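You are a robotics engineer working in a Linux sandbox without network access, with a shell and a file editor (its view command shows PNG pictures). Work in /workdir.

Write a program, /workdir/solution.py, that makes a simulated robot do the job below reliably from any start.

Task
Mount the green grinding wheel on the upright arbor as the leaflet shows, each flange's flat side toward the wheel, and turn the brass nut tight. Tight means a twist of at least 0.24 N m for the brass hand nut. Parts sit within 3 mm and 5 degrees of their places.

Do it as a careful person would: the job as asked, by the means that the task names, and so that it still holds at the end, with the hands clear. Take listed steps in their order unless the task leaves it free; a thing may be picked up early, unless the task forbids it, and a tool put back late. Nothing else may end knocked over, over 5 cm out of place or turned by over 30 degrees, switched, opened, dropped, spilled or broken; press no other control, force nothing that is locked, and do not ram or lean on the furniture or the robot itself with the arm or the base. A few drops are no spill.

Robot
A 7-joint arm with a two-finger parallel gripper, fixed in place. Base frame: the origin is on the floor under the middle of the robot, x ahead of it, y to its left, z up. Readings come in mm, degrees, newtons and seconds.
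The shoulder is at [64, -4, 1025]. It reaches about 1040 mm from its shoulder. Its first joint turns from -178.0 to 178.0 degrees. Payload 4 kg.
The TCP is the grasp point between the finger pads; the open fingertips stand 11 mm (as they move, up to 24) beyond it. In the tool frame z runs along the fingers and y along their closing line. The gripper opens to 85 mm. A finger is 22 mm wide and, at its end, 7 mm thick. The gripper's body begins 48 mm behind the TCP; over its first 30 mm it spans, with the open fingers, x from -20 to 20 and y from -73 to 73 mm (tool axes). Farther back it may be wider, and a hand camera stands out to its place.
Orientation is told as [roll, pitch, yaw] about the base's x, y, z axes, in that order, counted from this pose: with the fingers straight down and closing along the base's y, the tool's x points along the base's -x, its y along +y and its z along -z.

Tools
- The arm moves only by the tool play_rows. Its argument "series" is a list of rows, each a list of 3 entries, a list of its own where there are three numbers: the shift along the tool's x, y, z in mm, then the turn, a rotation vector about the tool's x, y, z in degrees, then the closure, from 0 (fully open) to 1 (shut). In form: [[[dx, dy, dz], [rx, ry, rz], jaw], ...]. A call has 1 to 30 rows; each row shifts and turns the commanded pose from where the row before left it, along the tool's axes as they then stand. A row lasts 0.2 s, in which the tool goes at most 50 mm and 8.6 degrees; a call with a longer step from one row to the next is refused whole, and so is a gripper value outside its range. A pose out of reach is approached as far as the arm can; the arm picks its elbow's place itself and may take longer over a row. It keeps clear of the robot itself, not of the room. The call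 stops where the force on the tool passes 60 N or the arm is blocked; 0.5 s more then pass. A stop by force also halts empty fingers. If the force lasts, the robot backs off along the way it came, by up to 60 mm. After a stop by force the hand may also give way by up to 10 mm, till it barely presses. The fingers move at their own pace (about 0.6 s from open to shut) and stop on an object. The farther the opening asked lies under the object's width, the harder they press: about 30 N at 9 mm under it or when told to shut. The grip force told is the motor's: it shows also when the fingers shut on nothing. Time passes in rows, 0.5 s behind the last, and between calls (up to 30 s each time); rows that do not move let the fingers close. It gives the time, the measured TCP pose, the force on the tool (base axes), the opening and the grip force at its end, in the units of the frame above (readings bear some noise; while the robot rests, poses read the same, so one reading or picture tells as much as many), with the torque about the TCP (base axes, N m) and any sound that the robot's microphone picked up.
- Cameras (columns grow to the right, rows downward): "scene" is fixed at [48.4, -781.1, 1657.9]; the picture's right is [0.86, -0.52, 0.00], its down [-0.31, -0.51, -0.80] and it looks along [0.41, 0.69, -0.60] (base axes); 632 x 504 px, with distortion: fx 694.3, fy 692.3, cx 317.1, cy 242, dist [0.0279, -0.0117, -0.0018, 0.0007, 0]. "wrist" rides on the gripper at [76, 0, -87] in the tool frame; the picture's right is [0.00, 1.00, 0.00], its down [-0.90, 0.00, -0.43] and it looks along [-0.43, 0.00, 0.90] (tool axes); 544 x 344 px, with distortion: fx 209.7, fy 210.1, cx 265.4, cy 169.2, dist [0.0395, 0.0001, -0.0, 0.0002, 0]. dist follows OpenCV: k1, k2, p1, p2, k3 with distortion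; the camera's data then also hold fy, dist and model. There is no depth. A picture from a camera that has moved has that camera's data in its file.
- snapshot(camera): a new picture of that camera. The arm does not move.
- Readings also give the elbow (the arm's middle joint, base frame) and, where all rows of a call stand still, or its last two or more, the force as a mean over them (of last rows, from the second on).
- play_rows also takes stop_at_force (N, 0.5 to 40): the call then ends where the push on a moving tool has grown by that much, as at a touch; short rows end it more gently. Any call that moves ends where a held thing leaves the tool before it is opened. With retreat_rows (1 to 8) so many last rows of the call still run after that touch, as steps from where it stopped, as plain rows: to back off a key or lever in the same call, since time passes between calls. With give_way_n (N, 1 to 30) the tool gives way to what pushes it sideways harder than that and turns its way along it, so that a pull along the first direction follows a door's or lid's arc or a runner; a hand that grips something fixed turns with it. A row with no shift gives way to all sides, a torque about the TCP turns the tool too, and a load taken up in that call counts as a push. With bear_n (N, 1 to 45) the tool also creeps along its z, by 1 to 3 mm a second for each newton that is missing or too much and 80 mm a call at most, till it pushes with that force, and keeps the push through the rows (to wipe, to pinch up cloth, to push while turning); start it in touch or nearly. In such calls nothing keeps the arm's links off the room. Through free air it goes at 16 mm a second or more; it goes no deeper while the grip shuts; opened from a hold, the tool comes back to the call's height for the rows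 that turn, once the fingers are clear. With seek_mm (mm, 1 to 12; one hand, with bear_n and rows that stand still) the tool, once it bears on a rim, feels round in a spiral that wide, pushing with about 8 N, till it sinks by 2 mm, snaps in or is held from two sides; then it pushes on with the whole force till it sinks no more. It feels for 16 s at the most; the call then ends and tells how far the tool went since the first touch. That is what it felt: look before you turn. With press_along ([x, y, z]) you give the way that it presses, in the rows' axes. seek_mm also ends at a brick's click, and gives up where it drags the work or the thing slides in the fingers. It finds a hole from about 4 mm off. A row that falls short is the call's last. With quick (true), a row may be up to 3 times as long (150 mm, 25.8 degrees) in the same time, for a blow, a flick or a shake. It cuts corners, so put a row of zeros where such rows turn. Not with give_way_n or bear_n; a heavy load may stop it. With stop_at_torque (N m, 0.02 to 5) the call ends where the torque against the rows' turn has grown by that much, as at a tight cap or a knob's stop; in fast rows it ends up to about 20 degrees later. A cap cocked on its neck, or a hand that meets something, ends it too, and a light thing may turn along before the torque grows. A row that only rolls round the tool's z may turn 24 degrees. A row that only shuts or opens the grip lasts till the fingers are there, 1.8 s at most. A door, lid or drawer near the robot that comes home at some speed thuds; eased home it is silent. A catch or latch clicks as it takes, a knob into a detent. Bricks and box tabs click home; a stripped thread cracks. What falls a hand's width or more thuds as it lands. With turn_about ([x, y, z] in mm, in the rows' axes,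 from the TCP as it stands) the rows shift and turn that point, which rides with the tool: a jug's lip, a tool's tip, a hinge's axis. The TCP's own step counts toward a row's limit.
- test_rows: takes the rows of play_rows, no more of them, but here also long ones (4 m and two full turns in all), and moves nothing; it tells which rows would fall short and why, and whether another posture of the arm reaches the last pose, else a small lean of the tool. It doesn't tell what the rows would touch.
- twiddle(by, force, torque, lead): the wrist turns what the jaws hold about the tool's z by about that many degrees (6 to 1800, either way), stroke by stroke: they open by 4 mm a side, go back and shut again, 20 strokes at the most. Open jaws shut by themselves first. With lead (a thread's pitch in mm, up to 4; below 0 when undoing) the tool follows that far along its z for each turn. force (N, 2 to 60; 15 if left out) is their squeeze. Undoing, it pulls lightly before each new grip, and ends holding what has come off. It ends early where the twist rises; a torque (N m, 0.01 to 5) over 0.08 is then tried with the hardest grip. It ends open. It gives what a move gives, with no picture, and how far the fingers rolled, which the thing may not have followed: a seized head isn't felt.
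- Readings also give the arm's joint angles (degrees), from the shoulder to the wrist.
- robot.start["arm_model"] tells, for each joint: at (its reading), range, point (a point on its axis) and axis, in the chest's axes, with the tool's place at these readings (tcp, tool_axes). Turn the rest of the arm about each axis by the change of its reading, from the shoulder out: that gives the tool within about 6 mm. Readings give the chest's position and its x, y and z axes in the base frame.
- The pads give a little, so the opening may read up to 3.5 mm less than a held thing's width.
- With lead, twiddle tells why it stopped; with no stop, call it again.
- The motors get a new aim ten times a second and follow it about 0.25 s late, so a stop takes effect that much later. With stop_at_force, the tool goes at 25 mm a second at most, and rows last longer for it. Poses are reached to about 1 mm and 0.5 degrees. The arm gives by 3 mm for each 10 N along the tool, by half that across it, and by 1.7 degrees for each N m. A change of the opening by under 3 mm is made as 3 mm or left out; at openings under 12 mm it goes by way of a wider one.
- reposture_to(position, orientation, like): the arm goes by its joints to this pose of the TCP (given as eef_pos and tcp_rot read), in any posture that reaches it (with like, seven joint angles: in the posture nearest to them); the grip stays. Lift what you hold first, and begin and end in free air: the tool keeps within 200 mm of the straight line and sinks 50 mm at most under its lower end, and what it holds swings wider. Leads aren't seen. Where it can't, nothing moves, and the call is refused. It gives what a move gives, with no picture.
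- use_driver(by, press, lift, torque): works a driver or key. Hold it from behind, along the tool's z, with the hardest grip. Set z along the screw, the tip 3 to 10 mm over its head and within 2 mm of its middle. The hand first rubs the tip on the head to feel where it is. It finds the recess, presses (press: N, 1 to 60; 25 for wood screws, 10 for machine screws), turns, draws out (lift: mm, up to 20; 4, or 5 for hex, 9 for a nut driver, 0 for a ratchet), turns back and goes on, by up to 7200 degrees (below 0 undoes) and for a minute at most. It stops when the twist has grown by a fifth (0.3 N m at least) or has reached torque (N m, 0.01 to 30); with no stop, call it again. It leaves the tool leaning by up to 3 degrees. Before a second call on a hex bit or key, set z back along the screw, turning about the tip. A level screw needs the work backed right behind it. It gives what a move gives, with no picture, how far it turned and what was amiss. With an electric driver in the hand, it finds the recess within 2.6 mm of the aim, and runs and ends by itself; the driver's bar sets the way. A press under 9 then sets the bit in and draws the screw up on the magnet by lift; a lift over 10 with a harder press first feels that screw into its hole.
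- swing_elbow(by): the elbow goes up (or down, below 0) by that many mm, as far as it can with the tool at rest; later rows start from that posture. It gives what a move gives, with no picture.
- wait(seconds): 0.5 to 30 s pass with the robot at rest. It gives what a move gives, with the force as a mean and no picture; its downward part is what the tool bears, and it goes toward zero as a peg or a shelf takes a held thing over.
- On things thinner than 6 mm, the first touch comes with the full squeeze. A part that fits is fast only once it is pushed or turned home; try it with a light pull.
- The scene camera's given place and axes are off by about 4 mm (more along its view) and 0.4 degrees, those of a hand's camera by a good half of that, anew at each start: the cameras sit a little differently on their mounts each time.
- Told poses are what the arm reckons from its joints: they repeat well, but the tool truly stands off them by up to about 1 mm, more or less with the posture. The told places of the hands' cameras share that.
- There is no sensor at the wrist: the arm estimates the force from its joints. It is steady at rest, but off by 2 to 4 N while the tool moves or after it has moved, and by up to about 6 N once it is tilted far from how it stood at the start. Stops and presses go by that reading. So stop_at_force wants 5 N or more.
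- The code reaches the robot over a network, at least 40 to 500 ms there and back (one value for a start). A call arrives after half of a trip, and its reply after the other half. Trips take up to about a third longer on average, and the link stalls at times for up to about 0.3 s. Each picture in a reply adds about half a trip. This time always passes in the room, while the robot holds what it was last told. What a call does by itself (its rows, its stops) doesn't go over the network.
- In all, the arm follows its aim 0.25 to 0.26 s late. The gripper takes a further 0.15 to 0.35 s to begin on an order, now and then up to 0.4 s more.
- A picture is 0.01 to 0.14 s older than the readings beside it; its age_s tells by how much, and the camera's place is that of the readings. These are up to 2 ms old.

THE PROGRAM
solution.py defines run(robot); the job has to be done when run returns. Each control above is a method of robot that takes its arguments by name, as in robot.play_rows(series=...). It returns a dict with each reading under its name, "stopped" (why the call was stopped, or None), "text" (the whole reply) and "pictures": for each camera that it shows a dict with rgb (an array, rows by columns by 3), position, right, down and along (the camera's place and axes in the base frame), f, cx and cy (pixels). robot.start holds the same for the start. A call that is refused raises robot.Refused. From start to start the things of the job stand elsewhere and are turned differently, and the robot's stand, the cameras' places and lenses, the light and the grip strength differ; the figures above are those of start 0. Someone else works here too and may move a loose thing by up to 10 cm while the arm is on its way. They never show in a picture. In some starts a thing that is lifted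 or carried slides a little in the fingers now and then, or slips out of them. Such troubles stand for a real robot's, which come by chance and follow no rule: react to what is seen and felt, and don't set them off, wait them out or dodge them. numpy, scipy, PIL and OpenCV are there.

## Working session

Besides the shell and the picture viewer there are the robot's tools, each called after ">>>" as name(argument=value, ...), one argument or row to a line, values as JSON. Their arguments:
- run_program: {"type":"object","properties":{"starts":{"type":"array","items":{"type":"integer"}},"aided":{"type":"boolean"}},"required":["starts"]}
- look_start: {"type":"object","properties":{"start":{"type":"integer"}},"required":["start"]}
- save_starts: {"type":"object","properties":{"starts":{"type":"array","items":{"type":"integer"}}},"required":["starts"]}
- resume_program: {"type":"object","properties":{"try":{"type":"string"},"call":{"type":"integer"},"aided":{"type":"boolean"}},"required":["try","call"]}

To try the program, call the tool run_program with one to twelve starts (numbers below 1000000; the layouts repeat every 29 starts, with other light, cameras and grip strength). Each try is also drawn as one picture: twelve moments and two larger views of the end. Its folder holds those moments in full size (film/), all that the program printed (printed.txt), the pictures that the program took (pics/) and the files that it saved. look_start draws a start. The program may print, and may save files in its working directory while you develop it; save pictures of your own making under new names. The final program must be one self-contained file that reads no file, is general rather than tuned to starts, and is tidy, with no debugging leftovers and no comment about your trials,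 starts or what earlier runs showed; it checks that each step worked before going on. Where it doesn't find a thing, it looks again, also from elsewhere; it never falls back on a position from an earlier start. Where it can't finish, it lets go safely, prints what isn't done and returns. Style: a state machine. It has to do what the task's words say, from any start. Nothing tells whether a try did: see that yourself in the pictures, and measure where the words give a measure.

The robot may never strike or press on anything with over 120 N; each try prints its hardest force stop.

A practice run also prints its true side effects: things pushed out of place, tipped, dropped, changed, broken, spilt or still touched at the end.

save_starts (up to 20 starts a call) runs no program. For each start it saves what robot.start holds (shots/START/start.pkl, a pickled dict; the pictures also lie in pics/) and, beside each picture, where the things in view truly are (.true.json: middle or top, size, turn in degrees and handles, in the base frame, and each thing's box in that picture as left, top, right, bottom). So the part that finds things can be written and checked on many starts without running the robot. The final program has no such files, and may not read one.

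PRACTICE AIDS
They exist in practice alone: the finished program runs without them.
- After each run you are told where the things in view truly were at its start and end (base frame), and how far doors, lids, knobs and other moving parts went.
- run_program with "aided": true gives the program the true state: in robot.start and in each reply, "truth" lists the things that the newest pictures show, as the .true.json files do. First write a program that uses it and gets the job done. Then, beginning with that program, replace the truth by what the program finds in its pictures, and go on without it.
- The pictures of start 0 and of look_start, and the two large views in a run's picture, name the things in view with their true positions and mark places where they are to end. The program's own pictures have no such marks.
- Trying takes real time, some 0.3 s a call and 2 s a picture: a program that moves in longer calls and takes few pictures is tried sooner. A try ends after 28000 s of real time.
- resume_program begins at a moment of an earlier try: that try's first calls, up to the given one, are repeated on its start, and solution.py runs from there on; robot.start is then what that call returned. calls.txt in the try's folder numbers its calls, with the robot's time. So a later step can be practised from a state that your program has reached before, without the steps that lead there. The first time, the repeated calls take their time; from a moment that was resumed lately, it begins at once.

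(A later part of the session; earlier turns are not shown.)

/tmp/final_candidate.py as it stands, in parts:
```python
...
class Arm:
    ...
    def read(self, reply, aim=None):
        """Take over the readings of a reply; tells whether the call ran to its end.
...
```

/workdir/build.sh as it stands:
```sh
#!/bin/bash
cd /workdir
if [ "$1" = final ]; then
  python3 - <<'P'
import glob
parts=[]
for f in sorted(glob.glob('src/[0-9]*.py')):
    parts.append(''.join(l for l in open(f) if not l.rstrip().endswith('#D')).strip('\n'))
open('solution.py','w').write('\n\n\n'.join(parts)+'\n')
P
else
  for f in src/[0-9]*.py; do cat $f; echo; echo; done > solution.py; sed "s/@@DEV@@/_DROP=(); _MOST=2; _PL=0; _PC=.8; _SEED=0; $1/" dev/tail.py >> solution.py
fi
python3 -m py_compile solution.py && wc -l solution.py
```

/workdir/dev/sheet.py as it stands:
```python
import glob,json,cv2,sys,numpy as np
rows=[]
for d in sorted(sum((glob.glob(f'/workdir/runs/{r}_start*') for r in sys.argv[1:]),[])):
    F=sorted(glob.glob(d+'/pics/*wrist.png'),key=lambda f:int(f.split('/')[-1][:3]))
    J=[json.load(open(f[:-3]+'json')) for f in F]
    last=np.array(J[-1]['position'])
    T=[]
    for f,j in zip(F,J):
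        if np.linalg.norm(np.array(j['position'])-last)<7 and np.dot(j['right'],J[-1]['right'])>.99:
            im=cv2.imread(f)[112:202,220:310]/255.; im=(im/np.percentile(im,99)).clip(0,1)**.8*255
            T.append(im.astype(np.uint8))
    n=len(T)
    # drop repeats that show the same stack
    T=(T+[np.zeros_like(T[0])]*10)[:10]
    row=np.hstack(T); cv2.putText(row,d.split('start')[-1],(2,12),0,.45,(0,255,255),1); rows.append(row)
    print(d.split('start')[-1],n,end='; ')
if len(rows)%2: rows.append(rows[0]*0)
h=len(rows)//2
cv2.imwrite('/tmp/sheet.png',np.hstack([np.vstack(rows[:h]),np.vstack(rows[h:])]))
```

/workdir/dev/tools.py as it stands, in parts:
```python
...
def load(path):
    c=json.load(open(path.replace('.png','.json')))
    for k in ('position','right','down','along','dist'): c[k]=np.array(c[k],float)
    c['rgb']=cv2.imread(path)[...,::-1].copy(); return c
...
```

>>> run_program(
  starts=[212,213,214,215,216,217,218,219,220],
)

```text
start 212: the program ran to its end; ended at 613 s after 219 calls; force stops 0; side effects: none; picture: runs/033_start212/film.png
truly, at the start (base frame, mm): wheel flange middle [635.0, 428.0, 746.0], turned -107.0 degrees; paper blotter middle [457.0, 331.0, 758.0], turned -82.0 degrees; reducing bush middle [668.0, 10.0, 749.0], turned 137.0 degrees; green grinding wheel middle [613.0, 110.0, 780.0], turned -103.0 degrees; paper blotter middle [469.0, 241.0, 758.0], turned -82.0 degrees; wheel flange middle [463.0, 478.0, 747.0], turned 102.0 degrees; brass hand nut middle [493.0, 119.0, 748.0], turned -40.0 degrees; orange scrap tray middle [570.0, -125.0, 755.0], turned 0.0 degrees; round wooden prop middle [613.0, 110.0, 755.0], turned -103.0 degrees; clamp plate middle [475.0, -275.0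, 744.0], turned -90.0 degrees; blotter rest middle [463.0, 286.0, 751.0], turned -82.0 degrees
truly, at the end (base frame, mm): paper blotter middle [635.0, 230.0, 824.0], turned -93.0 degrees; green grinding wheel middle [635.0, 230.0, 814.0], turned -120.0 degrees; wheel flange middle [635.0, 230.0, 831.0], turned 66.0 degrees; brass hand nut middle [635.0, 230.0, 846.0], turned -64.0 degrees; blotter rest middle [463.0, 286.0, 751.0], turned -82.0 degrees; round wooden prop middle [614.0, 110.0, 755.0], turned -103.0 degrees
The wheel is mounted and the nut is tight.

start 213: the program ran to its end; ended at 781 s after 236 calls; force stops 0; side effects: none; picture: runs/033_start213/film.png
truly, at the start (base frame, mm): wheel flange middle [484.0, 186.0, 746.0], turned -85.0 degrees; paper blotter middle [468.0, 63.0, 758.0], turned -75.0 degrees; reducing bush middle [586.0, -187.0, 749.0], turned 15.0 degrees; green grinding wheel middle [452.0, -148.0, 780.0], turned -119.0 degrees; paper blotter middle [492.0, -24.0, 758.0], turned -75.0 degrees; wheel flange middle [597.0, 165.0, 747.0], turned -145.0 degrees; brass hand nut middle [574.0, -70.0, 748.0], turned -98.0 degrees; round wooden prop middle [452.0, -148.0, 755.0], turned -119.0 degrees; orange scrap tray middle [520.0, -325.0, 755.0], turned 0.0 degrees; blotter rest middle [480.0, 20.0, 751.0], turned -75.0 degrees; clamp plate middle [425.0, -475.0, 744.0], turned -90.0 degrees
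truly, at the end (base frame, mm): paper blotter middle [584.0, 30.0, 824.0], turned -94.0 degrees; green grinding wheel middle [584.0, 29.0, 814.0], turned -104.0 degrees; wheel flange middle [585.0, 30.0, 831.0], turned -157.0 degrees; brass hand nut middle [585.0, 30.0, 846.0], turned -96.0 degrees; blotter rest middle [480.0, 20.0, 751.0], turned -75.0 degrees; round wooden prop middle [453.0, -149.0, 755.0], turned -119.0 degrees
The wheel is mounted and the nut is tight.

start 214: the program ran to its end; ended at 559 s after 201 calls; force stops 0; side effects: none; picture: runs/033_start214/film.png
truly, at the start (base frame, mm): wheel flange middle [684.0, 332.0, 746.0], turned -61.0 degrees; paper blotter middle [563.0, 222.0, 758.0], turned -87.0 degrees; reducing bush middle [752.0, -49.0, 749.0], turned 172.0 degrees; green grinding wheel middle [641.0, 1.0, 780.0], turned -87.0 degrees; paper blotter middle [568.0, 132.0, 758.0], turned -87.0 degrees; wheel flange middle [643.0, 423.0, 747.0], turned 146.0 degrees; brass hand nut middle [657.0, 131.0, 748.0], turned 124.0 degrees; blotter rest middle [565.0, 177.0, 751.0], turned -87.0 degrees; round wooden prop middle [641.0, 1.0, 755.0], turned -87.0 degrees
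truly, at the end (base frame, mm): paper blotter middle [735.0, 130.0, 824.0], turned -89.0 degrees; green grinding wheel middle [735.0, 130.0, 814.0], turned -97.0 degrees; wheel flange middle [735.0, 130.0, 831.0], turned 44.0 degrees; brass hand nut middle [735.0, 130.0, 846.0], turned -162.0 degrees; blotter rest middle [565.0, 177.0, 751.0], turned -87.0 degrees; round wooden prop middle [641.0, 1.0, 755.0], turned -87.0 degrees
The wheel is mounted and the nut is tight.

start 215: the program ran to its end; ended at 568 s after 193 calls; force stops 0; side effects: none; picture: runs/033_start215/film.png
truly, at the start (base frame, mm): wheel flange middle [618.0, 363.0, 746.0], turned -103.0 degrees; paper blotter middle [575.0, 198.0, 758.0], turned -105.0 degrees; reducing bush middle [687.0, -33.0, 749.0], turned 60.0 degrees; green grinding wheel middle [577.0, -20.0, 780.0], turned -78.0 degrees; paper blotter middle [552.0, 111.0, 758.0], turned -105.0 degrees; wheel flange middle [661.0, 282.0, 747.0], turned -108.0 degrees; brass hand nut middle [780.0, 24.0, 748.0], turned -66.0 degrees; round wooden prop middle [577.0, -20.0, 755.0], turned -78.0 degrees; blotter rest middle [563.0, 154.0, 751.0], turned -105.0 degrees
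truly, at the end (base frame, mm): paper blotter middle [736.0, 130.0, 824.0], turned -91.0 degrees; green grinding wheel middle [736.0, 130.0, 814.0], turned -84.0 degrees; wheel flange middle [736.0, 130.0, 831.0], turned -119.0 degrees; brass hand nut middle [735.0, 130.0, 846.0], turned -124.0 degrees; blotter rest middle [563.0, 154.0, 751.0], turned -105.0 degrees; round wooden prop middle [577.0, -20.0, 755.0], turned -78.0 degrees
The wheel is mounted and the nut is tight.

start 216: the program ran to its end; ended at 615 s after 200 calls; force stops 0; side effects: none; picture: runs/033_start216/film.png
truly, at the start (base frame, mm): wheel flange middle [475.0, 318.0, 746.0], turned -80.0 degrees; paper blotter middle [503.0, 203.0, 758.0], turned -100.0 degrees; reducing bush middle [646.0, 26.0, 749.0], turned -151.0 degrees; green grinding wheel middle [527.0, -20.0, 780.0], turned -91.0 degrees; paper blotter middle [488.0, 115.0, 758.0], turned -100.0 degrees; wheel flange middle [616.0, 287.0, 747.0], turned -152.0 degrees; brass hand nut middle [436.0, -8.0, 748.0], turned 159.0 degrees; round wooden prop middle [527.0, -20.0, 755.0], turned -91.0 degrees; orange scrap tray middle [570.0, -225.0, 755.0], turned 0.0 degrees
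truly, at the end (base frame, mm): paper blotter middle [635.0, 129.0, 824.0], turned -96.0 degrees; green grinding wheel middle [636.0, 129.0, 814.0], turned -92.0 degrees; wheel flange middle [635.0, 129.0, 831.0], turned -166.0 degrees; brass hand nut middle [635.0, 130.0, 846.0], turned 154.0 degrees; blotter rest middle [495.0, 159.0, 751.0], turned -100.0 degrees; round wooden prop middle [528.0, -20.0, 755.0], turned -91.0 degrees; arbor leaflet middle [858.0, 76.0, 873.0], turned -89.0 degrees
The wheel is mounted and the nut is tight.

start 217: the program ran to its end; ended at 586 s after 191 calls; force stops 0; side effects: none; picture: runs/033_start217/film.png
truly, at the start (base frame, mm): wheel flange middle [599.0, 315.0, 746.0], turned -74.0 degrees; paper blotter middle [542.0, 71.0, 758.0], turned -114.0 degrees; reducing bush middle [621.0, -34.0, 749.0], turned -98.0 degrees; green grinding wheel middle [681.0, -121.0, 780.0], turned -98.0 degrees; paper blotter middle [506.0, -11.0, 758.0], turned -114.0 degrees; wheel flange middle [628.0, 199.0, 747.0], turned 89.0 degrees; brass hand nut middle [499.0, 275.0, 748.0], turned -67.0 degrees; blotter rest middle [524.0, 30.0, 751.0], turned -114.0 degrees
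truly, at the end (base frame, mm): paper blotter middle [685.0, 79.0, 824.0], turned -90.0 degrees; green grinding wheel middle [685.0, 79.0, 814.0], turned -98.0 degrees; wheel flange middle [685.0, 80.0, 831.0], turned 83.0 degrees; brass hand nut middle [685.0, 80.0, 846.0], turned -111.0 degrees; blotter rest middle [524.0, 30.0, 751.0], turned -114.0 degrees; round wooden prop middle [681.0, -121.0, 755.0], turned -99.0 degrees; arbor leaflet middle [903.0, 155.0, 873.0], turned -79.0 degrees
The wheel is mounted and the nut is tight.

start 218: the program ran to its end; ended at 888 s after 546 calls; force stops 0; side effects: none; picture: runs/033_start218/film.png
truly, at the start (base frame, mm): wheel flange middle [525.0, 327.0, 746.0], turned -113.0 degrees; paper blotter middle [443.0, 95.0, 758.0], turned -86.0 degrees; reducing bush middle [432.0, -75.0, 749.0], turned -22.0 degrees; green grinding wheel middle [558.0, -137.0, 780.0], turned -116.0 degrees; paper blotter middle [449.0, 5.0, 758.0], turned -86.0 degrees; wheel flange middle [508.0, 197.0, 747.0], turned -124.0 degrees; brass hand nut middle [677.0, 75.0, 748.0], turned 5.0 degrees; blotter rest middle [446.0, 50.0, 751.0], turned -86.0 degrees
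truly, at the end (base frame, mm): paper blotter middle [585.0, 30.0, 824.0], turned -87.0 degrees; green grinding wheel middle [585.0, 30.0, 814.0], turned -100.0 degrees; wheel flange middle [585.0, 29.0, 831.0], turned -135.0 degrees; brass hand nut middle [585.0, 30.0, 846.0], turned 77.0 degrees; blotter rest middle [446.0, 50.0, 751.0], turned -86.0 degrees; round wooden prop middle [558.0, -136.0, 755.0], turned -116.0 degrees
The wheel is mounted and the nut is tight.

start 219: the program ran to its end; ended at 569 s after 194 calls; force stops 0; side effects: none; picture: runs/033_start219/film.png
truly, at the start (base frame, mm): wheel flange middle [594.0, 448.0, 746.0], turned -77.0 degrees; paper blotter middle [524.0, 325.0, 758.0], turned -84.0 degrees; reducing bush middle [546.0, -68.0, 749.0], turned 126.0 degrees; green grinding wheel middle [567.0, 29.0, 780.0], turned -88.0 degrees; paper blotter middle [533.0, 235.0, 758.0], turned -84.0 degrees; wheel flange middle [680.0, 318.0, 747.0], turned -130.0 degrees; brass hand nut middle [470.0, 112.0, 748.0], turned -3.0 degrees; blotter rest middle [529.0, 280.0, 751.0], turned -84.0 degrees
truly, at the end (base frame, mm): paper blotter middle [685.0, 180.0, 824.0], turned -89.0 degrees; green grinding wheel middle [686.0, 180.0, 814.0], turned -73.0 degrees; wheel flange middle [685.0, 180.0, 831.0], turned -143.0 degrees; brass hand nut middle [685.0, 180.0, 846.0], turned -31.0 degrees; blotter rest middle [529.0, 280.0, 751.0], turned -84.0 degrees; round wooden prop middle [568.0, 28.0, 755.0], turned -88.0 degrees; arbor leaflet middle [858.0, 200.0, 873.0], turned -96.0 degrees
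The wheel is mounted and the nut is tight.

start 220: the program ran to its end; ended at 560 s after 194 calls; force stops 0; side effects: none; picture: runs/033_start220/film.png
truly, at the start (base frame, mm): wheel flange middle [684.0, 270.0, 746.0], turned -107.0 degrees; paper blotter middle [550.0, 76.0, 758.0], turned -85.0 degrees; reducing bush middle [488.0, -166.0, 749.0], turned 108.0 degrees; green grinding wheel middle [598.0, -122.0, 780.0], turned -90.0 degrees; paper blotter middle [557.0, -13.0, 758.0], turned -85.0 degrees; wheel flange middle [550.0, 242.0, 747.0], turned 4.0 degrees; brass hand nut middle [670.0, -29.0, 748.0], turned 25.0 degrees; blotter rest middle [554.0, 32.0, 751.0], turned -85.0 degrees
truly, at the end (base frame, mm): paper blotter middle [685.0, 79.0, 824.0], turned -89.0 degrees; green grinding wheel middle [686.0, 80.0, 814.0], turned -91.0 degrees; wheel flange middle [685.0, 80.0, 831.0], turned -8.0 degrees; brass hand nut middle [685.0, 80.0, 846.0], turned 20.0 degrees; blotter rest middle [554.0, 32.0, 751.0], turned -85.0 degrees; round wooden prop middle [598.0, -122.0, 755.0], turned -90.0 degrees; arbor leaflet middle [884.0, -18.0, 873.0], turned -83.0 degrees
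The wheel is mounted and the nut is tight.
```

>>> run_program(
  starts=[221,222,223,224,225,226,227,228],
)

```text
start 221: the program ran to its end; ended at 616 s after 204 calls; force stops 0; side effects: none; picture: runs/034_start221/film.png
truly, at the start (base frame, mm): wheel flange middle [520.0, 454.0, 746.0], turned -77.0 degrees; paper blotter middle [607.0, 324.0, 758.0], turned -103.0 degrees; reducing bush middle [610.0, 146.0, 749.0], turned 159.0 degrees; green grinding wheel middle [596.0, 2.0, 780.0], turned -95.0 degrees; paper blotter middle [586.0, 236.0, 758.0], turned -103.0 degrees; wheel flange middle [676.0, 435.0, 747.0], turned -130.0 degrees; brass hand nut middle [694.0, 74.0, 748.0], turned 169.0 degrees
truly, at the end (base frame, mm): paper blotter middle [685.0, 230.0, 824.0], turned -88.0 degrees; green grinding wheel middle [686.0, 230.0, 814.0], turned 14.0 degrees; wheel flange middle [685.0, 230.0, 831.0], turned 144.0 degrees; brass hand nut middle [685.0, 230.0, 846.0], turned 152.0 degrees; blotter rest middle [596.0, 280.0, 751.0], turned -103.0 degrees; round wooden prop middle [596.0, 1.0, 755.0], turned -95.0 degrees; arbor leaflet middle [912.0, 220.0, 873.0], turned -89.0 degrees
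The wheel is mounted and the nut is tight.

start 222: the program ran to its end; ended at 564 s after 191 calls; force stops 0; side effects: none; picture: runs/034_start222/film.png
truly, at the start (base frame, mm): wheel flange middle [610.0, 353.0, 746.0], turned -108.0 degrees; paper blotter middle [624.0, 210.0, 758.0], turned -88.0 degrees; reducing bush middle [618.0, -113.0, 749.0], turned -78.0 degrees; green grinding wheel middle [655.0, -20.0, 780.0], turned -97.0 degrees; paper blotter middle [627.0, 120.0, 758.0], turned -88.0 degrees; wheel flange middle [712.0, 260.0, 747.0], turned 153.0 degrees; brass hand nut middle [507.0, 130.0, 748.0], turned -18.0 degrees; round wooden prop middle [655.0, -20.0, 755.0], turned -97.0 degrees; orange scrap tray middle [670.0, -225.0, 755.0], turned 0.0 degrees
truly, at the end (base frame, mm): paper blotter middle [735.0, 130.0, 824.0], turned -94.0 degrees; green grinding wheel middle [735.0, 130.0, 814.0], turned -96.0 degrees; wheel flange middle [735.0, 130.0, 831.0], turned 145.0 degrees; brass hand nut middle [735.0, 130.0, 846.0], turned -44.0 degrees; blotter rest middle [626.0, 165.0, 751.0], turned -88.0 degrees; round wooden prop middle [655.0, -19.0, 755.0], turned -97.0 degrees; arbor leaflet middle [974.0, 90.0, 873.0], turned -82.0 degrees
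The wheel is mounted and the nut is tight.

start 223: the program ran to its end; ended at 562 s after 198 calls; force stops 0; side effects: none; picture: runs/034_start223/film.png
truly, at the start (base frame, mm): wheel flange middle [694.0, 349.0, 746.0], turned -77.0 degrees; paper blotter middle [577.0, 300.0, 758.0], turned -106.0 degrees; reducing bush middle [567.0, -25.0, 749.0], turned -116.0 degrees; green grinding wheel middle [688.0, -61.0, 780.0], turned -115.0 degrees; paper blotter middle [551.0, 214.0, 758.0], turned -106.0 degrees; wheel flange middle [745.0, 271.0, 747.0], turned 74.0 degrees; brass hand nut middle [508.0, -132.0, 748.0], turned 96.0 degrees
truly, at the end (base frame, mm): paper blotter middle [686.0, 130.0, 824.0], turned -90.0 degrees; green grinding wheel middle [686.0, 130.0, 814.0], turned -105.0 degrees; wheel flange middle [685.0, 130.0, 831.0], turned 177.0 degrees; brass hand nut middle [685.0, 130.0, 846.0], turned 96.0 degrees; blotter rest middle [564.0, 257.0, 751.0], turned -106.0 degrees; round wooden prop middle [688.0, -61.0, 755.0], turned -115.0 degrees
The wheel is mounted and the nut is tight.

start 224: the program ran to its end; ended at 600 s after 194 calls; force stops 0; side effects: none; picture: runs/034_start224/film.png
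truly, at the start (base frame, mm): wheel flange middle [635.0, 480.0, 746.0], turned -101.0 degrees; paper blotter middle [496.0, 323.0, 758.0], turned -94.0 degrees; reducing bush middle [611.0, -17.0, 749.0], turned 97.0 degrees; green grinding wheel middle [544.0, 7.0, 780.0], turned -83.0 degrees; paper blotter middle [490.0, 233.0, 758.0], turned -94.0 degrees; wheel flange middle [598.0, 329.0, 747.0], turned 70.0 degrees; brass hand nut middle [646.0, 103.0, 748.0], turned 36.0 degrees; blotter rest middle [493.0, 278.0, 751.0], turned -94.0 degrees
truly, at the end (base frame, mm): paper blotter middle [635.0, 229.0, 824.0], turned -94.0 degrees; green grinding wheel middle [635.0, 231.0, 814.0], turned -69.0 degrees; wheel flange middle [635.0, 230.0, 831.0], turned -144.0 degrees; brass hand nut middle [635.0, 230.0, 846.0], turned 15.0 degrees; blotter rest middle [491.0, 278.0, 751.0], turned -94.0 degrees; round wooden prop middle [544.0, 7.0, 755.0], turned -83.0 degrees; arbor leaflet middle [873.0, 297.0, 873.0], turned -70.0 degrees
The wheel is mounted and the nut is tight.

start 225: the program ran to its end; ended at 573 s after 195 calls; force stops 0; side effects: none; picture: runs/034_start225/film.png
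truly, at the start (base frame, mm): wheel flange middle [591.0, 435.0, 746.0], turned -100.0 degrees; paper blotter middle [457.0, 237.0, 758.0], turned -88.0 degrees; reducing bush middle [583.0, 289.0, 749.0], turned -126.0 degrees; green grinding wheel middle [543.0, 16.0, 780.0], turned -65.0 degrees; paper blotter middle [460.0, 147.0, 758.0], turned -88.0 degrees; wheel flange middle [612.0, 358.0, 747.0], turned -159.0 degrees; brass hand nut middle [526.0, 377.0, 748.0], turned 8.0 degrees; round wooden prop middle [543.0, 16.0, 755.0], turned -65.0 degrees; blotter rest middle [459.0, 192.0, 751.0], turned -88.0 degrees
truly, at the end (base frame, mm): paper blotter middle [635.0, 180.0, 824.0], turned -90.0 degrees; green grinding wheel middle [636.0, 181.0, 814.0], turned -66.0 degrees; wheel flange middle [635.0, 180.0, 831.0], turned -174.0 degrees; brass hand nut middle [635.0, 180.0, 846.0], turned -42.0 degrees; blotter rest middle [459.0, 192.0, 751.0], turned -88.0 degrees; round wooden prop middle [543.0, 16.0, 755.0], turned -65.0 degrees; arbor leaflet middle [813.0, 196.0, 873.0], turned -79.0 degrees
The wheel is mounted and the nut is tight.

start 226: the program ran to its end; ended at 582 s after 195 calls; force stops 0; side effects: none; picture: runs/034_start226/film.png
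truly, at the start (base frame, mm): wheel flange middle [584.0, 250.0, 746.0], turned -94.0 degrees; paper blotter middle [538.0, 10.0, 758.0], turned -97.0 degrees; reducing bush middle [620.0, -68.0, 749.0], turned -162.0 degrees; green grinding wheel middle [680.0, -175.0, 780.0], turned -106.0 degrees; paper blotter middle [527.0, -79.0, 758.0], turned -97.0 degrees; wheel flange middle [748.0, 170.0, 747.0], turned 74.0 degrees; brass hand nut middle [541.0, -206.0, 748.0], turned 171.0 degrees
truly, at the end (base frame, mm): paper blotter middle [685.0, 30.0, 824.0], turned -93.0 degrees; green grinding wheel middle [685.0, 29.0, 814.0], turned -97.0 degrees; wheel flange middle [685.0, 30.0, 831.0], turned 174.0 degrees; brass hand nut middle [685.0, 30.0, 846.0], turned -176.0 degrees; blotter rest middle [533.0, -34.0, 751.0], turned -97.0 degrees; round wooden prop middle [680.0, -175.0, 755.0], turned -106.0 degrees
The wheel is mounted and the nut is tight.

start 227: the program ran to its end; ended at 635 s after 215 calls; force stops 0; side effects: none; picture: runs/034_start227/film.png
truly, at the start (base frame, mm): wheel flange middle [535.0, 342.0, 746.0], turned -124.0 degrees; paper blotter middle [491.0, 196.0, 758.0], turned -96.0 degrees; reducing bush middle [678.0, 87.0, 749.0], turned -24.0 degrees; green grinding wheel middle [445.0, -74.0, 780.0], turned -97.0 degrees; paper blotter middle [480.0, 107.0, 758.0], turned -96.0 degrees; wheel flange middle [434.0, 334.0, 747.0], turned -169.0 degrees; brass hand nut middle [680.0, -64.0, 748.0], turned -44.0 degrees; round wooden prop middle [445.0, -74.0, 755.0], turned -97.0 degrees; orange scrap tray middle [520.0, -275.0, 755.0], turned 0.0 degrees; blotter rest middle [486.0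, 151.0, 751.0], turned -96.0 degrees
truly, at the end (base frame, mm): paper blotter middle [585.0, 80.0, 824.0], turned -92.0 degrees; green grinding wheel middle [585.0, 80.0, 814.0], turned -98.0 degrees; wheel flange middle [585.0, 80.0, 831.0], turned 163.0 degrees; brass hand nut middle [585.0, 80.0, 846.0], turned 17.0 degrees; blotter rest middle [486.0, 151.0, 751.0], turned -96.0 degrees; round wooden prop middle [445.0, -74.0, 755.0], turned -97.0 degrees; arbor leaflet middle [818.0, 182.0, 873.0], turned -90.0 degrees
The wheel is mounted and the nut is tight.

start 228: the program ran to its end; ended at 642 s after 210 calls; force stops 0; side effects: none; picture: runs/034_start228/film.png
truly, at the start (base frame, mm): wheel flange middle [500.0, 277.0, 746.0], turned -72.0 degrees; paper blotter middle [463.0, 97.0, 758.0], turned -97.0 degrees; reducing bush middle [651.0, 147.0, 749.0], turned -141.0 degrees; green grinding wheel middle [566.0, -181.0, 780.0], turned -56.0 degrees; paper blotter middle [452.0, 8.0, 758.0], turned -97.0 degrees; wheel flange middle [665.0, 230.0, 747.0], turned -78.0 degrees; brass hand nut middle [618.0, -59.0, 748.0], turned 42.0 degrees; round wooden prop middle [566.0, -181.0, 755.0], turned -56.0 degrees; orange scrap tray middle [570.0, -325.0, 755.0], turned 0.0 degrees; clamp plate middle [475.0, -475.0, 744.0], turned -90.0 degrees
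truly, at the end (base frame, mm): paper blotter middle [635.0, 30.0, 824.0], turned -89.0 degrees; green grinding wheel middle [635.0, 30.0, 814.0], turned -52.0 degrees; wheel flange middle [635.0, 30.0, 831.0], turned 36.0 degrees; brass hand nut middle [635.0, 30.0, 846.0], turned -157.0 degrees; blotter rest middle [457.0, 52.0, 751.0], turned -97.0 degrees; round wooden prop middle [566.0, -181.0, 755.0], turned -56.0 degrees
The wheel is mounted and the nut is tight.
```

```bash
cd /workdir; python3 - <<'P'
import itertools
d='runs/033_start218'
calls=[l.split() for l in open(d+'/calls.txt') if l[0].isdigit()]
s=''
for k,g in itertools.groupby(calls,key=lambda c:c[3]):
    g=list(g)
    s+=(f"{len(g)}" if k=='play_rows' and len(g)<12 else f"[{len(g)} rows {g[0][0]}-{g[-1][0]}]" if k=='play_rows' else k[0]*len(g))
print(s)
P
python3 dev/sheet.py 033 034
```

```text
1rs1s1s1s1s1s1s1s1s1s1s1s2s1s5s8s1s1s8s8s1s1s5s8s1rt1s1s4s1s[86 rows 101-186]s[86 rows 188-273]s[86 rows 275-360]s[86 rows 362-447]s8r1s1s1s6s8s1s1s5s8s2s1s6s7tttt[23 rows 522-544]s1
212 8; 213 10; 214 7; 215 8; 216 8; 217 8; 218 8; 219 7; 220 9; 221 8; 222 7; 223 7; 224 7; 225 8; 226 7; 227 7; 228 9; 
```

View /tmp/sheet.png

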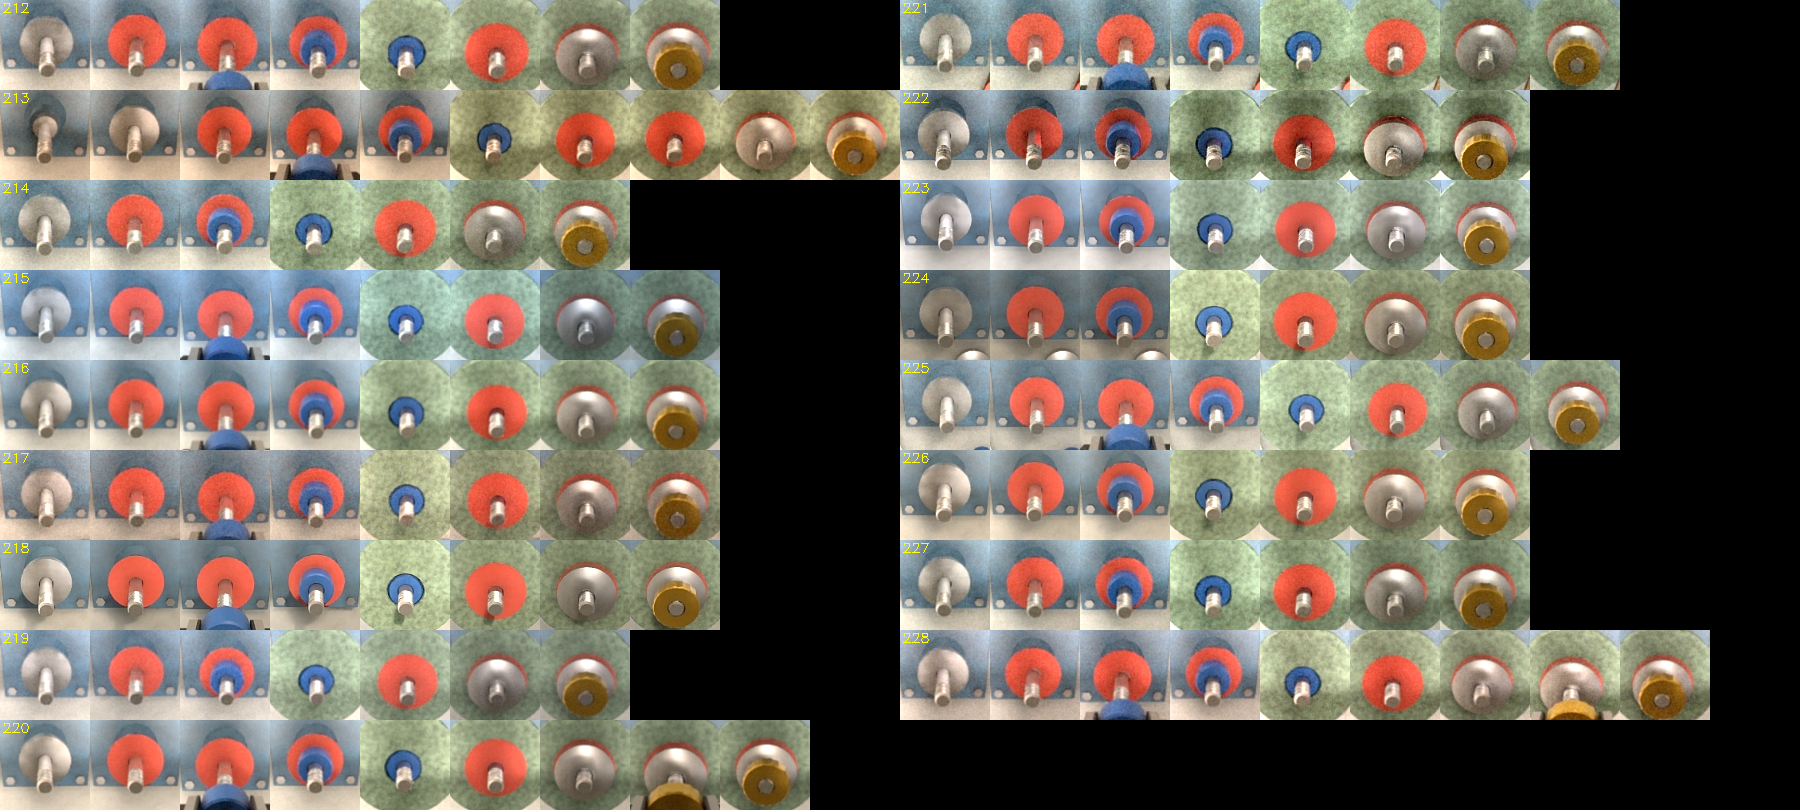

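```bash
cd /workdir; ./build.sh; python3 - <<'P'
import glob,json,cv2,numpy as np
d='runs/033_start218'
calls=[l.split() for l in open(d+'/calls.txt') if l[0].isdigit()]
snaps=[int(c[0]) for c in calls if c[3]=='snapshot']
F=sorted(glob.glob(d+'/pics/*.png'),key=lambda f:int(f.split('/')[-1][:3]))
F=[f for f in F if not f.split('/')[-1].startswith('000')]
m=dict(zip(snaps,F)); T=[]
for w in [98,100,187,274,361,448]:
    j=json.load(open(m[w][:-3]+'json')); print(w,j['position'],j['along'])
    im=cv2.imread(m[w])[60:300,150:390]; im=cv2.resize(im,None,fx=2,fy=2,interpolation=cv2.INTER_CUBIC)
    cv2.putText(im,str(w),(4,18),0,.6,(0,255,255),2); T.append(im)
cv2.imwrite('/tmp/s218.png',np.vstack([np.hstack(T[:3]),np.hstack(T[3:])]))
print(' '.join(f"{c[0]}@{c[1]}" for c in calls[99:125]))
P
```

```text
1718 solution.py
98 [522.4, -117.7, 887.1] [0.4155, 0.9095, -0.0006]
100 [523.1, -126.9, 844.5] [0.4136, 0.9105, 0.001]
187 [522.7, -127.7, 846.9] [0.4142, 0.91, -0.0151]
274 [523.1, -127.3, 846.3] [0.4253, 0.905, -0.0107]
361 [522.2, -127.2, 847.7] [0.426, 0.9046, -0.0168]
448 [522.6, -131.6, 848.0] [0.4214, 0.9068, -0.0148]
100@204.7 101@205.8 102@206.6 103@207.4 104@208.1 105@209.3 106@210.6 107@211.8 108@212.8 109@213.5 110@214.3 111@215.1 112@215.9 113@217.1 114@218.2 115@219.2 116@220.0 117@220.8 118@221.6 119@222.3 120@223.5 121@224.7 122@225.7 123@226.4 124@227.2 125@228.2
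```

View /tmp/s218.png

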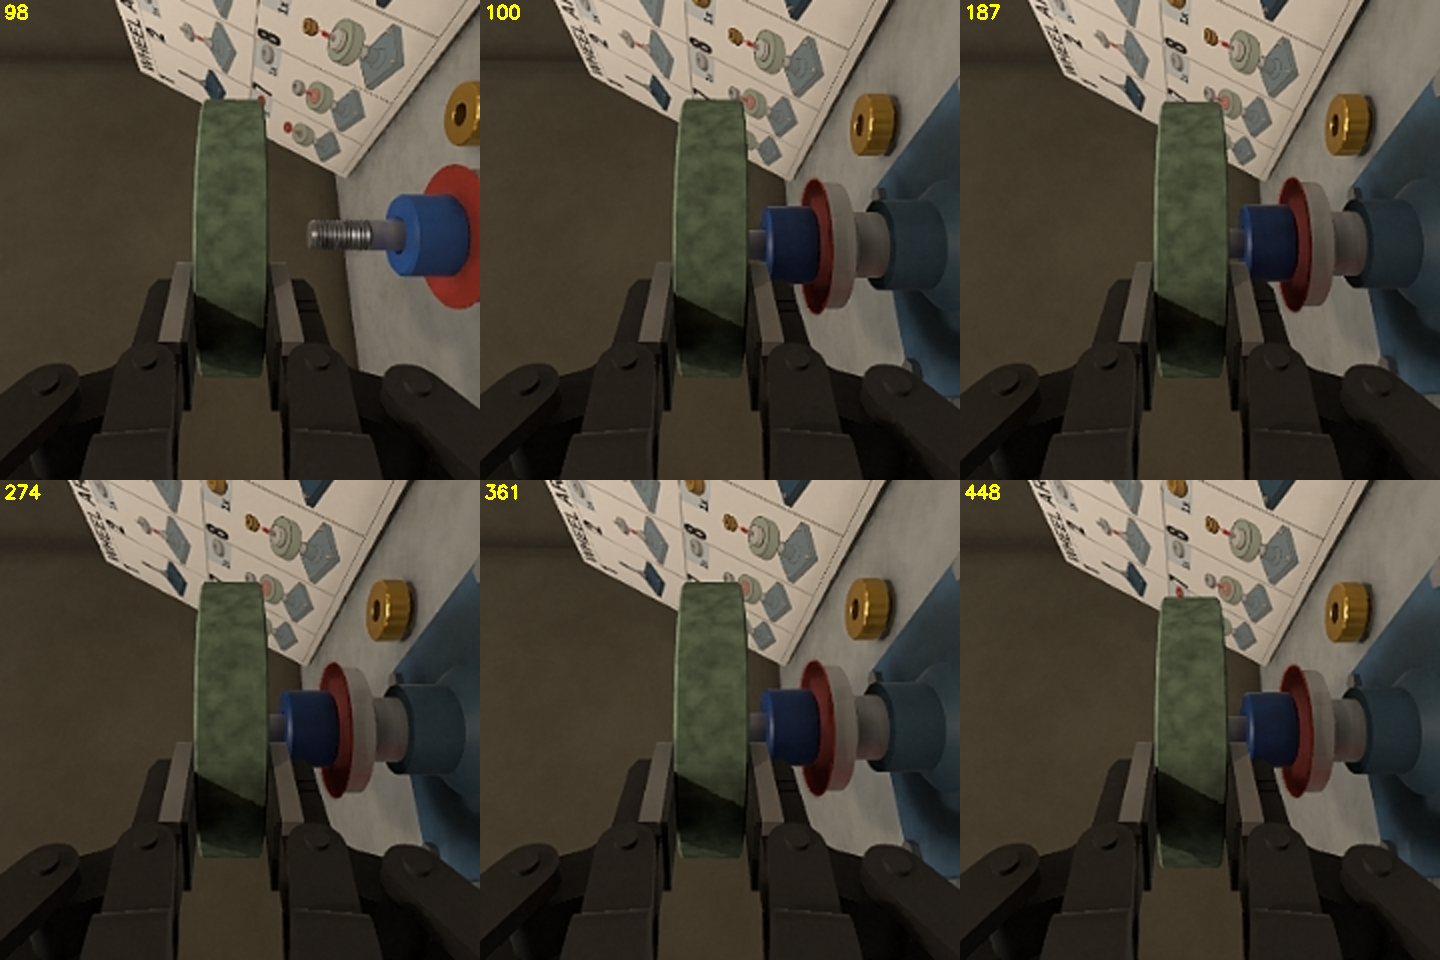

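>>> run_program(
  starts=[218],
  aided=true,
)

```text
start 218: the program ran to its end; ended at 568 s after 210 calls; force stops 0; side effects: none; picture: runs/035_start218/film.png
truly, at the start (base frame, mm): wheel flange middle [525.0, 327.0, 746.0], turned -113.0 degrees; paper blotter middle [443.0, 95.0, 758.0], turned -86.0 degrees; reducing bush middle [432.0, -75.0, 749.0], turned -22.0 degrees; green grinding wheel middle [558.0, -137.0, 780.0], turned -116.0 degrees; paper blotter middle [449.0, 5.0, 758.0], turned -86.0 degrees; wheel flange middle [508.0, 197.0, 747.0], turned -124.0 degrees; brass hand nut middle [677.0, 75.0, 748.0], turned 5.0 degrees; blotter rest middle [446.0, 50.0, 751.0], turned -86.0 degrees
truly, at the end (base frame, mm): paper blotter middle [585.0, 29.0, 824.0], turned -86.0 degrees; green grinding wheel middle [585.0, 30.0, 814.0], turned -111.0 degrees; wheel flange middle [585.0, 30.0, 831.0], turned -134.0 degrees; brass hand nut middle [585.0, 30.0, 846.0], turned 79.0 degrees; blotter rest middle [446.0, 50.0, 751.0], turned -86.0 degrees; round wooden prop middle [558.0, -136.0, 755.0], turned -116.0 degrees
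The wheel is mounted and the nut is tight.
```

```bash
cd /workdir; sed -n '/STATE carry_wheel/,/STATE leave_wheel/p' runs/035_start218/trace.txt | cut -c1-175; grep -h "^# plan" runs/035_start218/trace.txt; for r in 020 021 027 028; do for f in runs/${r}_start*/trace.txt; do echo -n "$(grep -c 'wheel gap' $f)"; done; done; echo
cat > solution.py <<'P'
import numpy as np
def run(robot):
    s = robot.start
    print({k: s[k] for k in ('eef_pos', 'tcp_rot', 'force', 'ft_torque', 'grip_width', 'stopped', 'joint angles')})
    r = robot.snapshot(camera='wrist')
    for t in r['truth']:
        if any(k in t['name'] for k in ('grinding', 'bush', 'blotter')): print(t['name'], t['centre'], t.get('tilt'))
P
```

```text
# STATE carry_wheel
97 play_rows 20  t195.1 p[541.5, -4.4, 887.2] r[-90.1, -0.1, 129.8] F[1.6, -1.3, -2.6] w20.0 g42.6 J[-53, 69, -17, 126, 83, -76, -75] 
98 snap wrist
    truth green grinding wheel [586.0, 30.0, 886.0] tilt 1
# held wheel ([0.73 -0.81 -1.00 -1.29 -0.09] 0.74) ([-0.83 -0.14 6.50 -2.67 0.22] 0.79)
# tint wheel [-0.14 -0.19]
# STATE lower_wheel
99 play_rows 4 {'stop_at_force': 10} t198.1 p[542.3, -4.1, 845.0] r[-90.1, -0.1, 129.8] F[1.7, -0.1, -2.8] w20.0 g42.8 J[-53, 75, -16, 122, 84, -76, -72] 
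100 snap wrist
    truth green grinding wheel [587.0, 31.0, 844.0] tilt 1
# held wheel ([0.26 0.30 -0.15 -0.50 -0.36] 0.78) ([-1.51 0.45 7.71 -0.75 0.15] 0.79)
# tint wheel [-0.13 -0.19]
101 play_rows 1  t199.4 p[541.5, -3.8, 841.1] r[-90.1, -0.1, 129.8] F[2.6, 0.3, -2.9] w20.0 g42.9 J[-53, 76, -16, 122, 84, -76, -72] 
102 play_rows 1  t200.2 p[541.5, -3.8, 839.0] r[-90.1, -0.1, 129.8] F[3.2, -0.1, -3.3] w20.0 g42.5 J[-52, 76, -15, 122, 84, -76, -72] 
103 play_rows 1  t200.9 p[542.7, -3.2, 837.3] r[-90.1, -0.1, 129.8] F[1.0, 0.2, -3.8] w20.0 g42.9 J[-52, 76, -15, 121, 84, -76, -72] 
104 play_rows 1  t201.7 p[541.4, -3.9, 836.6] r[-90.1, -0.1, 129.8] F[2.8, -0.2, -3.6] w20.0 g42.7 J[-52, 77, -15, 122, 84, -77, -72] 
105 play_rows 6 {'stop_at_force': 8} t203.0 p[541.6, -4.3, 831.4] r[-90.2, -0.1, 129.8] F[1.5, -1.5, -2.5] w20.0 g42.5 J[-52, 77, -15, 121, 84, -77, -71] {'stopped': "stopped 
106 play_rows 5 {'stop_at_force': 8} t204.1 p[541.3, -4.3, 830.8] r[-90.1, -0.1, 129.8] F[1.0, -1.8, -4.4] w20.0 g43.0 J[-53, 77, -15, 121, 84, -76, -71] {'stopped': "stopped 
# wheel gap 16.72
107 play_rows 2  t205.1 p[541.9, -3.2, 844.6] r[-89.8, 0.0, 130.3] F[3.6, 0.8, -4.2] w20.0 g43.1 J[-53, 75, -16, 122, 84, -76, -73] 
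108 play_rows 1  t205.9 p[542.8, -3.6, 841.2] r[-89.8, 0.0, 130.3] F[3.5, -2.2, -2.6] w20.0 g42.8 J[-53, 76, -16, 122, 84, -76, -73] 
109 play_rows 1  t206.7 p[543.4, -2.9, 839.2] r[-89.8, 0.0, 130.3] F[2.4, -1.5, -2.9] w20.0 g42.8 J[-52, 76, -16, 121, 84, -76, -72] 
110 play_rows 1  t207.4 p[543.6, -2.8, 837.3] r[-89.8, 0.1, 130.3] F[1.3, -0.9, -3.1] w20.0 g43.0 J[-52, 76, -16, 121, 84, -76, -72] 
111 play_rows 1  t208.2 p[543.0, -3.1, 836.0] r[-89.8, 0.1, 130.3] F[2.0, -0.4, -3.5] w20.0 g42.8 J[-52, 76, -15, 121, 84, -76, -72] 
112 play_rows 6 {'stop_at_force': 8} t209.4 p[542.2, -3.8, 832.1] r[-90.2, 0.2, 130.2] F[-1.0, -1.8, -1.9] w20.0 g42.9 J[-53, 77, -15, 120, 85, -76, -72] {'stopped': "stopped 
113 play_rows 5 {'stop_at_force': 8} t210.6 p[542.2, -3.5, 832.3] r[-90.2, 0.3, 130.2] F[0.7, -1.3, 0.0] w20.0 g42.5 J[-53, 77, -16, 121, 85, -76, -72] {'stopped': "stopped in
# wheel gap 18.22
114 play_rows 2  t211.7 p[542.9, -3.3, 843.6] r[-89.7, -0.2, 130.2] F[1.3, 0.4, -2.1] w20.0 g43.0 J[-53, 75, -16, 122, 84, -75, -73] 
115 play_rows 1  t212.5 p[540.7, -3.5, 841.0] r[-89.7, -0.3, 130.2] F[3.0, -1.3, -2.6] w20.0 g42.9 J[-53, 76, -16, 122, 85, -75, -72] 
116 play_rows 1  t213.3 p[540.2, -3.4, 839.1] r[-89.7, -0.2, 130.2] F[2.9, -2.2, -4.0] w20.0 g42.4 J[-53, 76, -16, 122, 85, -76, -72] 
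117 play_rows 1  t214.1 p[540.2, -3.5, 837.4] r[-89.7, -0.2, 130.2] F[2.3, -1.8, -3.5] w20.0 g42.5 J[-53, 76, -16, 122, 85, -76, -72] 
118 play_rows 1  t214.8 p[540.3, -3.5, 835.7] r[-89.7, -0.2, 130.2] F[2.9, -0.9, -2.3] w20.0 g43.1 J[-53, 76, -16, 121, 85, -76, -72] 
119 play_rows 6 {'stop_at_force': 8} t216.6 p[540.2, -4.1, 813.6] r[-90.7, 0.0, 129.9] F[4.0, -3.5, 4.6] w20.0 g42.9 J[-53, 81, -15, 119, 86, -76, -70] 
# wheel gap -0.48
# STATE leave_wheel
# plan 0.96 35 40 -1
16113111111110111111111111111111311111111111
```

>>> resume_program(
  try="033_start218",
  call=105,
  aided=true,
)

```text
start 218: the program ran to its end; ended at 210 s after 1 calls; force stops 0; side effects: ar wheel is still touched; picture: runs/036_start218/film.png
truly, at the start (base frame, mm): wheel flange middle [525.0, 327.0, 746.0], turned -113.0 degrees; paper blotter middle [443.0, 95.0, 758.0], turned -86.0 degrees; reducing bush middle [432.0, -75.0, 749.0], turned -22.0 degrees; green grinding wheel middle [558.0, -137.0, 780.0], turned -116.0 degrees; paper blotter middle [449.0, 5.0, 758.0], turned -86.0 degrees; wheel flange middle [508.0, 197.0, 747.0], turned -124.0 degrees; brass hand nut middle [677.0, 75.0, 748.0], turned 5.0 degrees; blotter rest middle [446.0, 50.0, 751.0], turned -86.0 degrees
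truly, at the end (base frame, mm): wheel flange middle [585.0, 30.0, 796.0], turned -159.0 degrees; paper blotter middle [443.0, 95.0, 758.0], turned -86.0 degrees; reducing bush middle [585.0, 30.0, 813.0], turned 3.0 degrees; green grinding wheel middle [584.0, 20.0, 833.0], turned -110.0 degrees; paper blotter middle [585.0, 30.0, 803.0], turned 86.0 degrees; brass hand nut middle [677.0, 75.0, 748.0], turned 5.0 degrees; blotter rest middle [446.0, 50.0, 751.0], turned -86.0 degrees; round wooden prop middle [558.0, -137.0, 755.0], turned -116.0 degrees; arbor leaflet middle [843.0, 108.0, 873.0], turned -100.0 degrees; orange scrap tray middle [520.0, -325.0, 755.0], turned 0.0 degrees
{'eef_pos': [541.1, -14.2, 832.8], 'tcp_rot': [-90.5, 0.1, 130.0], 'force': [0.7, 0.2, -0.7], 'ft_torque': [0.24, 0.18, 0.5], 'grip_width': 20.0, 'stopped': "stopped in row 3: the force on the tool changed by as much as was asked; the commanded pose now lies on the row's line, as far along as the tool got", 'joint angles': [-53.4, 77.0, -14.4, 119.7, 86.3, -77.0, -73.2]}
paper blotter [443.0, 95.0, 758.0] 0
reducing bush [585.0, 30.0, 813.0] 0
green grinding wheel [584.0, 20.0, 833.0] 0
paper blotter [585.0, 30.0, 803.0] 0
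blotter rest [446.0, 50.0, 751.0] 0
```

```bash
cd /workdir; cp /tmp/final_candidate.py solution.py; python3 - <<'P'
import glob,re,numpy as np
R=[]
for f in sorted(glob.glob('runs/0[123]*_start*/trace.txt')):
    t=open(f).read()
    for i,m in enumerate(re.finditer(r'# held wheel \(\[(.*?)\] ([\d.]+)\) \(\[(.*?)\] ([\d.]+)\)',t)):
        a,b=np.array(m[1].split(),float),np.array(m[3].split(),float)
        if len(a)==5: R.append((float(m[4])-float(m[2]),f.split('/')[1],i,a,float(m[2]),b,float(m[4]),t.count('wheel gap')))
R.sort(key=lambda r:-r[0]); print(len(R))
np.set_printoptions(precision=1,suppress=True)
for r in R[:14]: print('%.2f'%r[0],*r[1:])
A=np.array([r[3] for r in R if r[2]==0]); print('first fit: mean',A.mean(0),'sd',A.std(0),'max',abs(A).max(0))
print('quality pct',np.percentile([r[4] for r in R],[0,2,10,50,90]).round(2).tolist())
print([(f.split('/')[1],open(f).read().count('wheel gap')) for f in sorted(glob.glob('runs/0[123]*_start*/trace.txt')) if open(f).read().count('wheel gap')>1])
P
cat dev/t_wbias2.py | head -30
```

```text
216
0.29 019_start15 0 [ 0.   0.  -0.2  0.4 -0.3] 0.59 [ 0.4 -1.2 -0.7  1.1 -0.2] 0.88 0
0.26 016_start15 0 [ 0.2  0.1 -1.   0.  -0.3] 0.56 [ 0.5 -0.8 -1.8 -0.1 -0.1] 0.82 0
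0.24 019_start29 0 [-0.3  0.2  0.   0.8  0.2] 0.52 [ 1.1  0.1  3.9  1.3 -0.1] 0.76 0
0.19 016_start13 0 [ 1.1 -0.1 -1.8  0.8 -0. ] 0.56 [-1.3  0.6  5.5  1.2 -0.2] 0.75 0
0.16 027_start81 0 [ 4.3 -1.1 -3.4 -0.4 -0.7] 0.69 [ 3.2 -1.1  1.8 -0.5 -0.4] 0.85 1
0.15 015_start6 0 [ 0.3 -0.1 -0.9 -0.6 -0.1] 0.62 [-0.8 -0.5  6.1 -0.6 -0.1] 0.77 0
0.12 018_start12 0 [ 0.3 -0.1  0.6 -0.8 -0.3] 0.72 [ 0.7  0.   4.1 -1.1 -0.1] 0.84 0
0.12 026_start73 0 [-0.1 -1.2  1.9 -0.2  0.2] 0.61 [ 3.9 -0.8  2.3 -1.  -0.1] 0.73 3
0.11 019_start24 0 [ 0.3  0.4  1.9  1.1 -0.3] 0.71 [ 0.6  0.2  5.4  1.1 -0.1] 0.82 0
0.11 019_start27 0 [-0.1 -1.4 -0.6  0.  -0.3] 0.67 [-0.6 -1.3  5.5 -0.3 -0.1] 0.78 0
0.10 019_start30 0 [ 0.1 -0.8 -1.1  0.1 -0.3] 0.7 [-0.6 -0.4  3.5 -0.9 -0.1] 0.8 0
0.10 019_start32 1 [-0.6  0.   0.8  0.5 -0.5] 0.69 [-0.8 -0.   5.8  0.2 -0. ] 0.79 0
0.09 016_start11 1 [ 0.1  0.  -0.4  0.4 -0.3] 0.7 [-0.7  0.5  4.8 -0.8 -0.1] 0.79 0
0.09 018_start9 0 [-0.7  0.5  1.1  0.4 -0.2] 0.69 [-2.4  0.6  2.7  0.3  0.1] 0.78 0
first fit: mean [ 1.1 -0.2 -1.1  0.1 -0.4] sd [0.9 0.7 1.3 0.6 0.2] max [4.3 1.8 4.7 1.6 0.7]
quality pct [0.52, 0.61, 0.73, 0.83, 0.9]
[('020_start38', 6), ('020_start41', 3), ('022_start69', 2), ('026_start73', 3), ('027_start83', 3), ('035_start218', 3)]
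import sys,glob,re,pickle,numpy as np
np.set_printoptions(suppress=True,precision=1)
def nums(s): return np.array([float(x) for x in re.findall(r'-?\d+\.?\d*',s)])
R=[]
for d in sorted(sum([glob.glob(f'/workdir/runs/{r}_start*') for r in sys.argv[1:]],[])):
    L=open(d+'/trace.txt').read().split('\n')
    if '# STATE lower_wheel' not in L: continue
    i=L.index('# STATE lower_wheel'); log=pickle.load(open(d+'/log.pkl','rb'))
    snaps={e['tag']:e for e in log['log']}
    s=nums([l for l in L[:i] if l.startswith('# seated')][-1]); arbor=(s[:3]-s[4:7])[:2]
    fa=nums([l for l in L[:i] if l.startswith('# arbor')][-1]); ax=arbor+(fa[:2] if fa[3]>0.5 else 0)
    p0=None;gaps=[]
    held=[nums(l) for l in L[i-5:i+12] if l.startswith('# held')]
    for l in L[i:]:
        if re.match(r'\d+ snap',l) and p0 is None:
            e=snaps[int(l.split()[0])]; p0=np.array(e['pose']['eef_pos']); T={t['name']:t for t in e.get('truth',[])}; rot=e['pose']['tcp_rot']
        if re.match(r'\d+ play',l): p=nums(re.search(r' p\[[^]]*\]',l).group(0))
        if l.startswith('# gap'):
            gaps.append((nums(l),p))
        if 'leave_wheel' in l or 'SETBACK' in l: break
    w=np.array(T['green grinding wheel']['centre'],float)
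    a=np.array([t for e in log['log'] for t in e.get('truth',[]) if 'reducing' in t['name']][-1]['centre'])[:2]
    side=1 if rot[0]>0 else -1; h=np.radians(rot[2]+90*side)
    A=np.array([[np.cos(h),np.sin(h)],[-np.sin(h),np.cos(h)]])
    g,p1=gaps[0]
    tw=(w+p1-p0)[:2]; ew=ax+g[1:3]
    row=np.r_[A@(arbor-a),A@(ax-a),A@(ew-tw),A@(w-p0)[:2],A@(ew-p1[:2])]
    R.append(row)
    print(d[14:].ljust(11),'%2d'%side,'arb',row[:2],'side',row[2:4],'whl',row[4:6],'true off',row[6:8],'est',row[8:],'sw',held[-1][4],held[-1][5])
print(np.mean(R,0),np.std(R,0))
```

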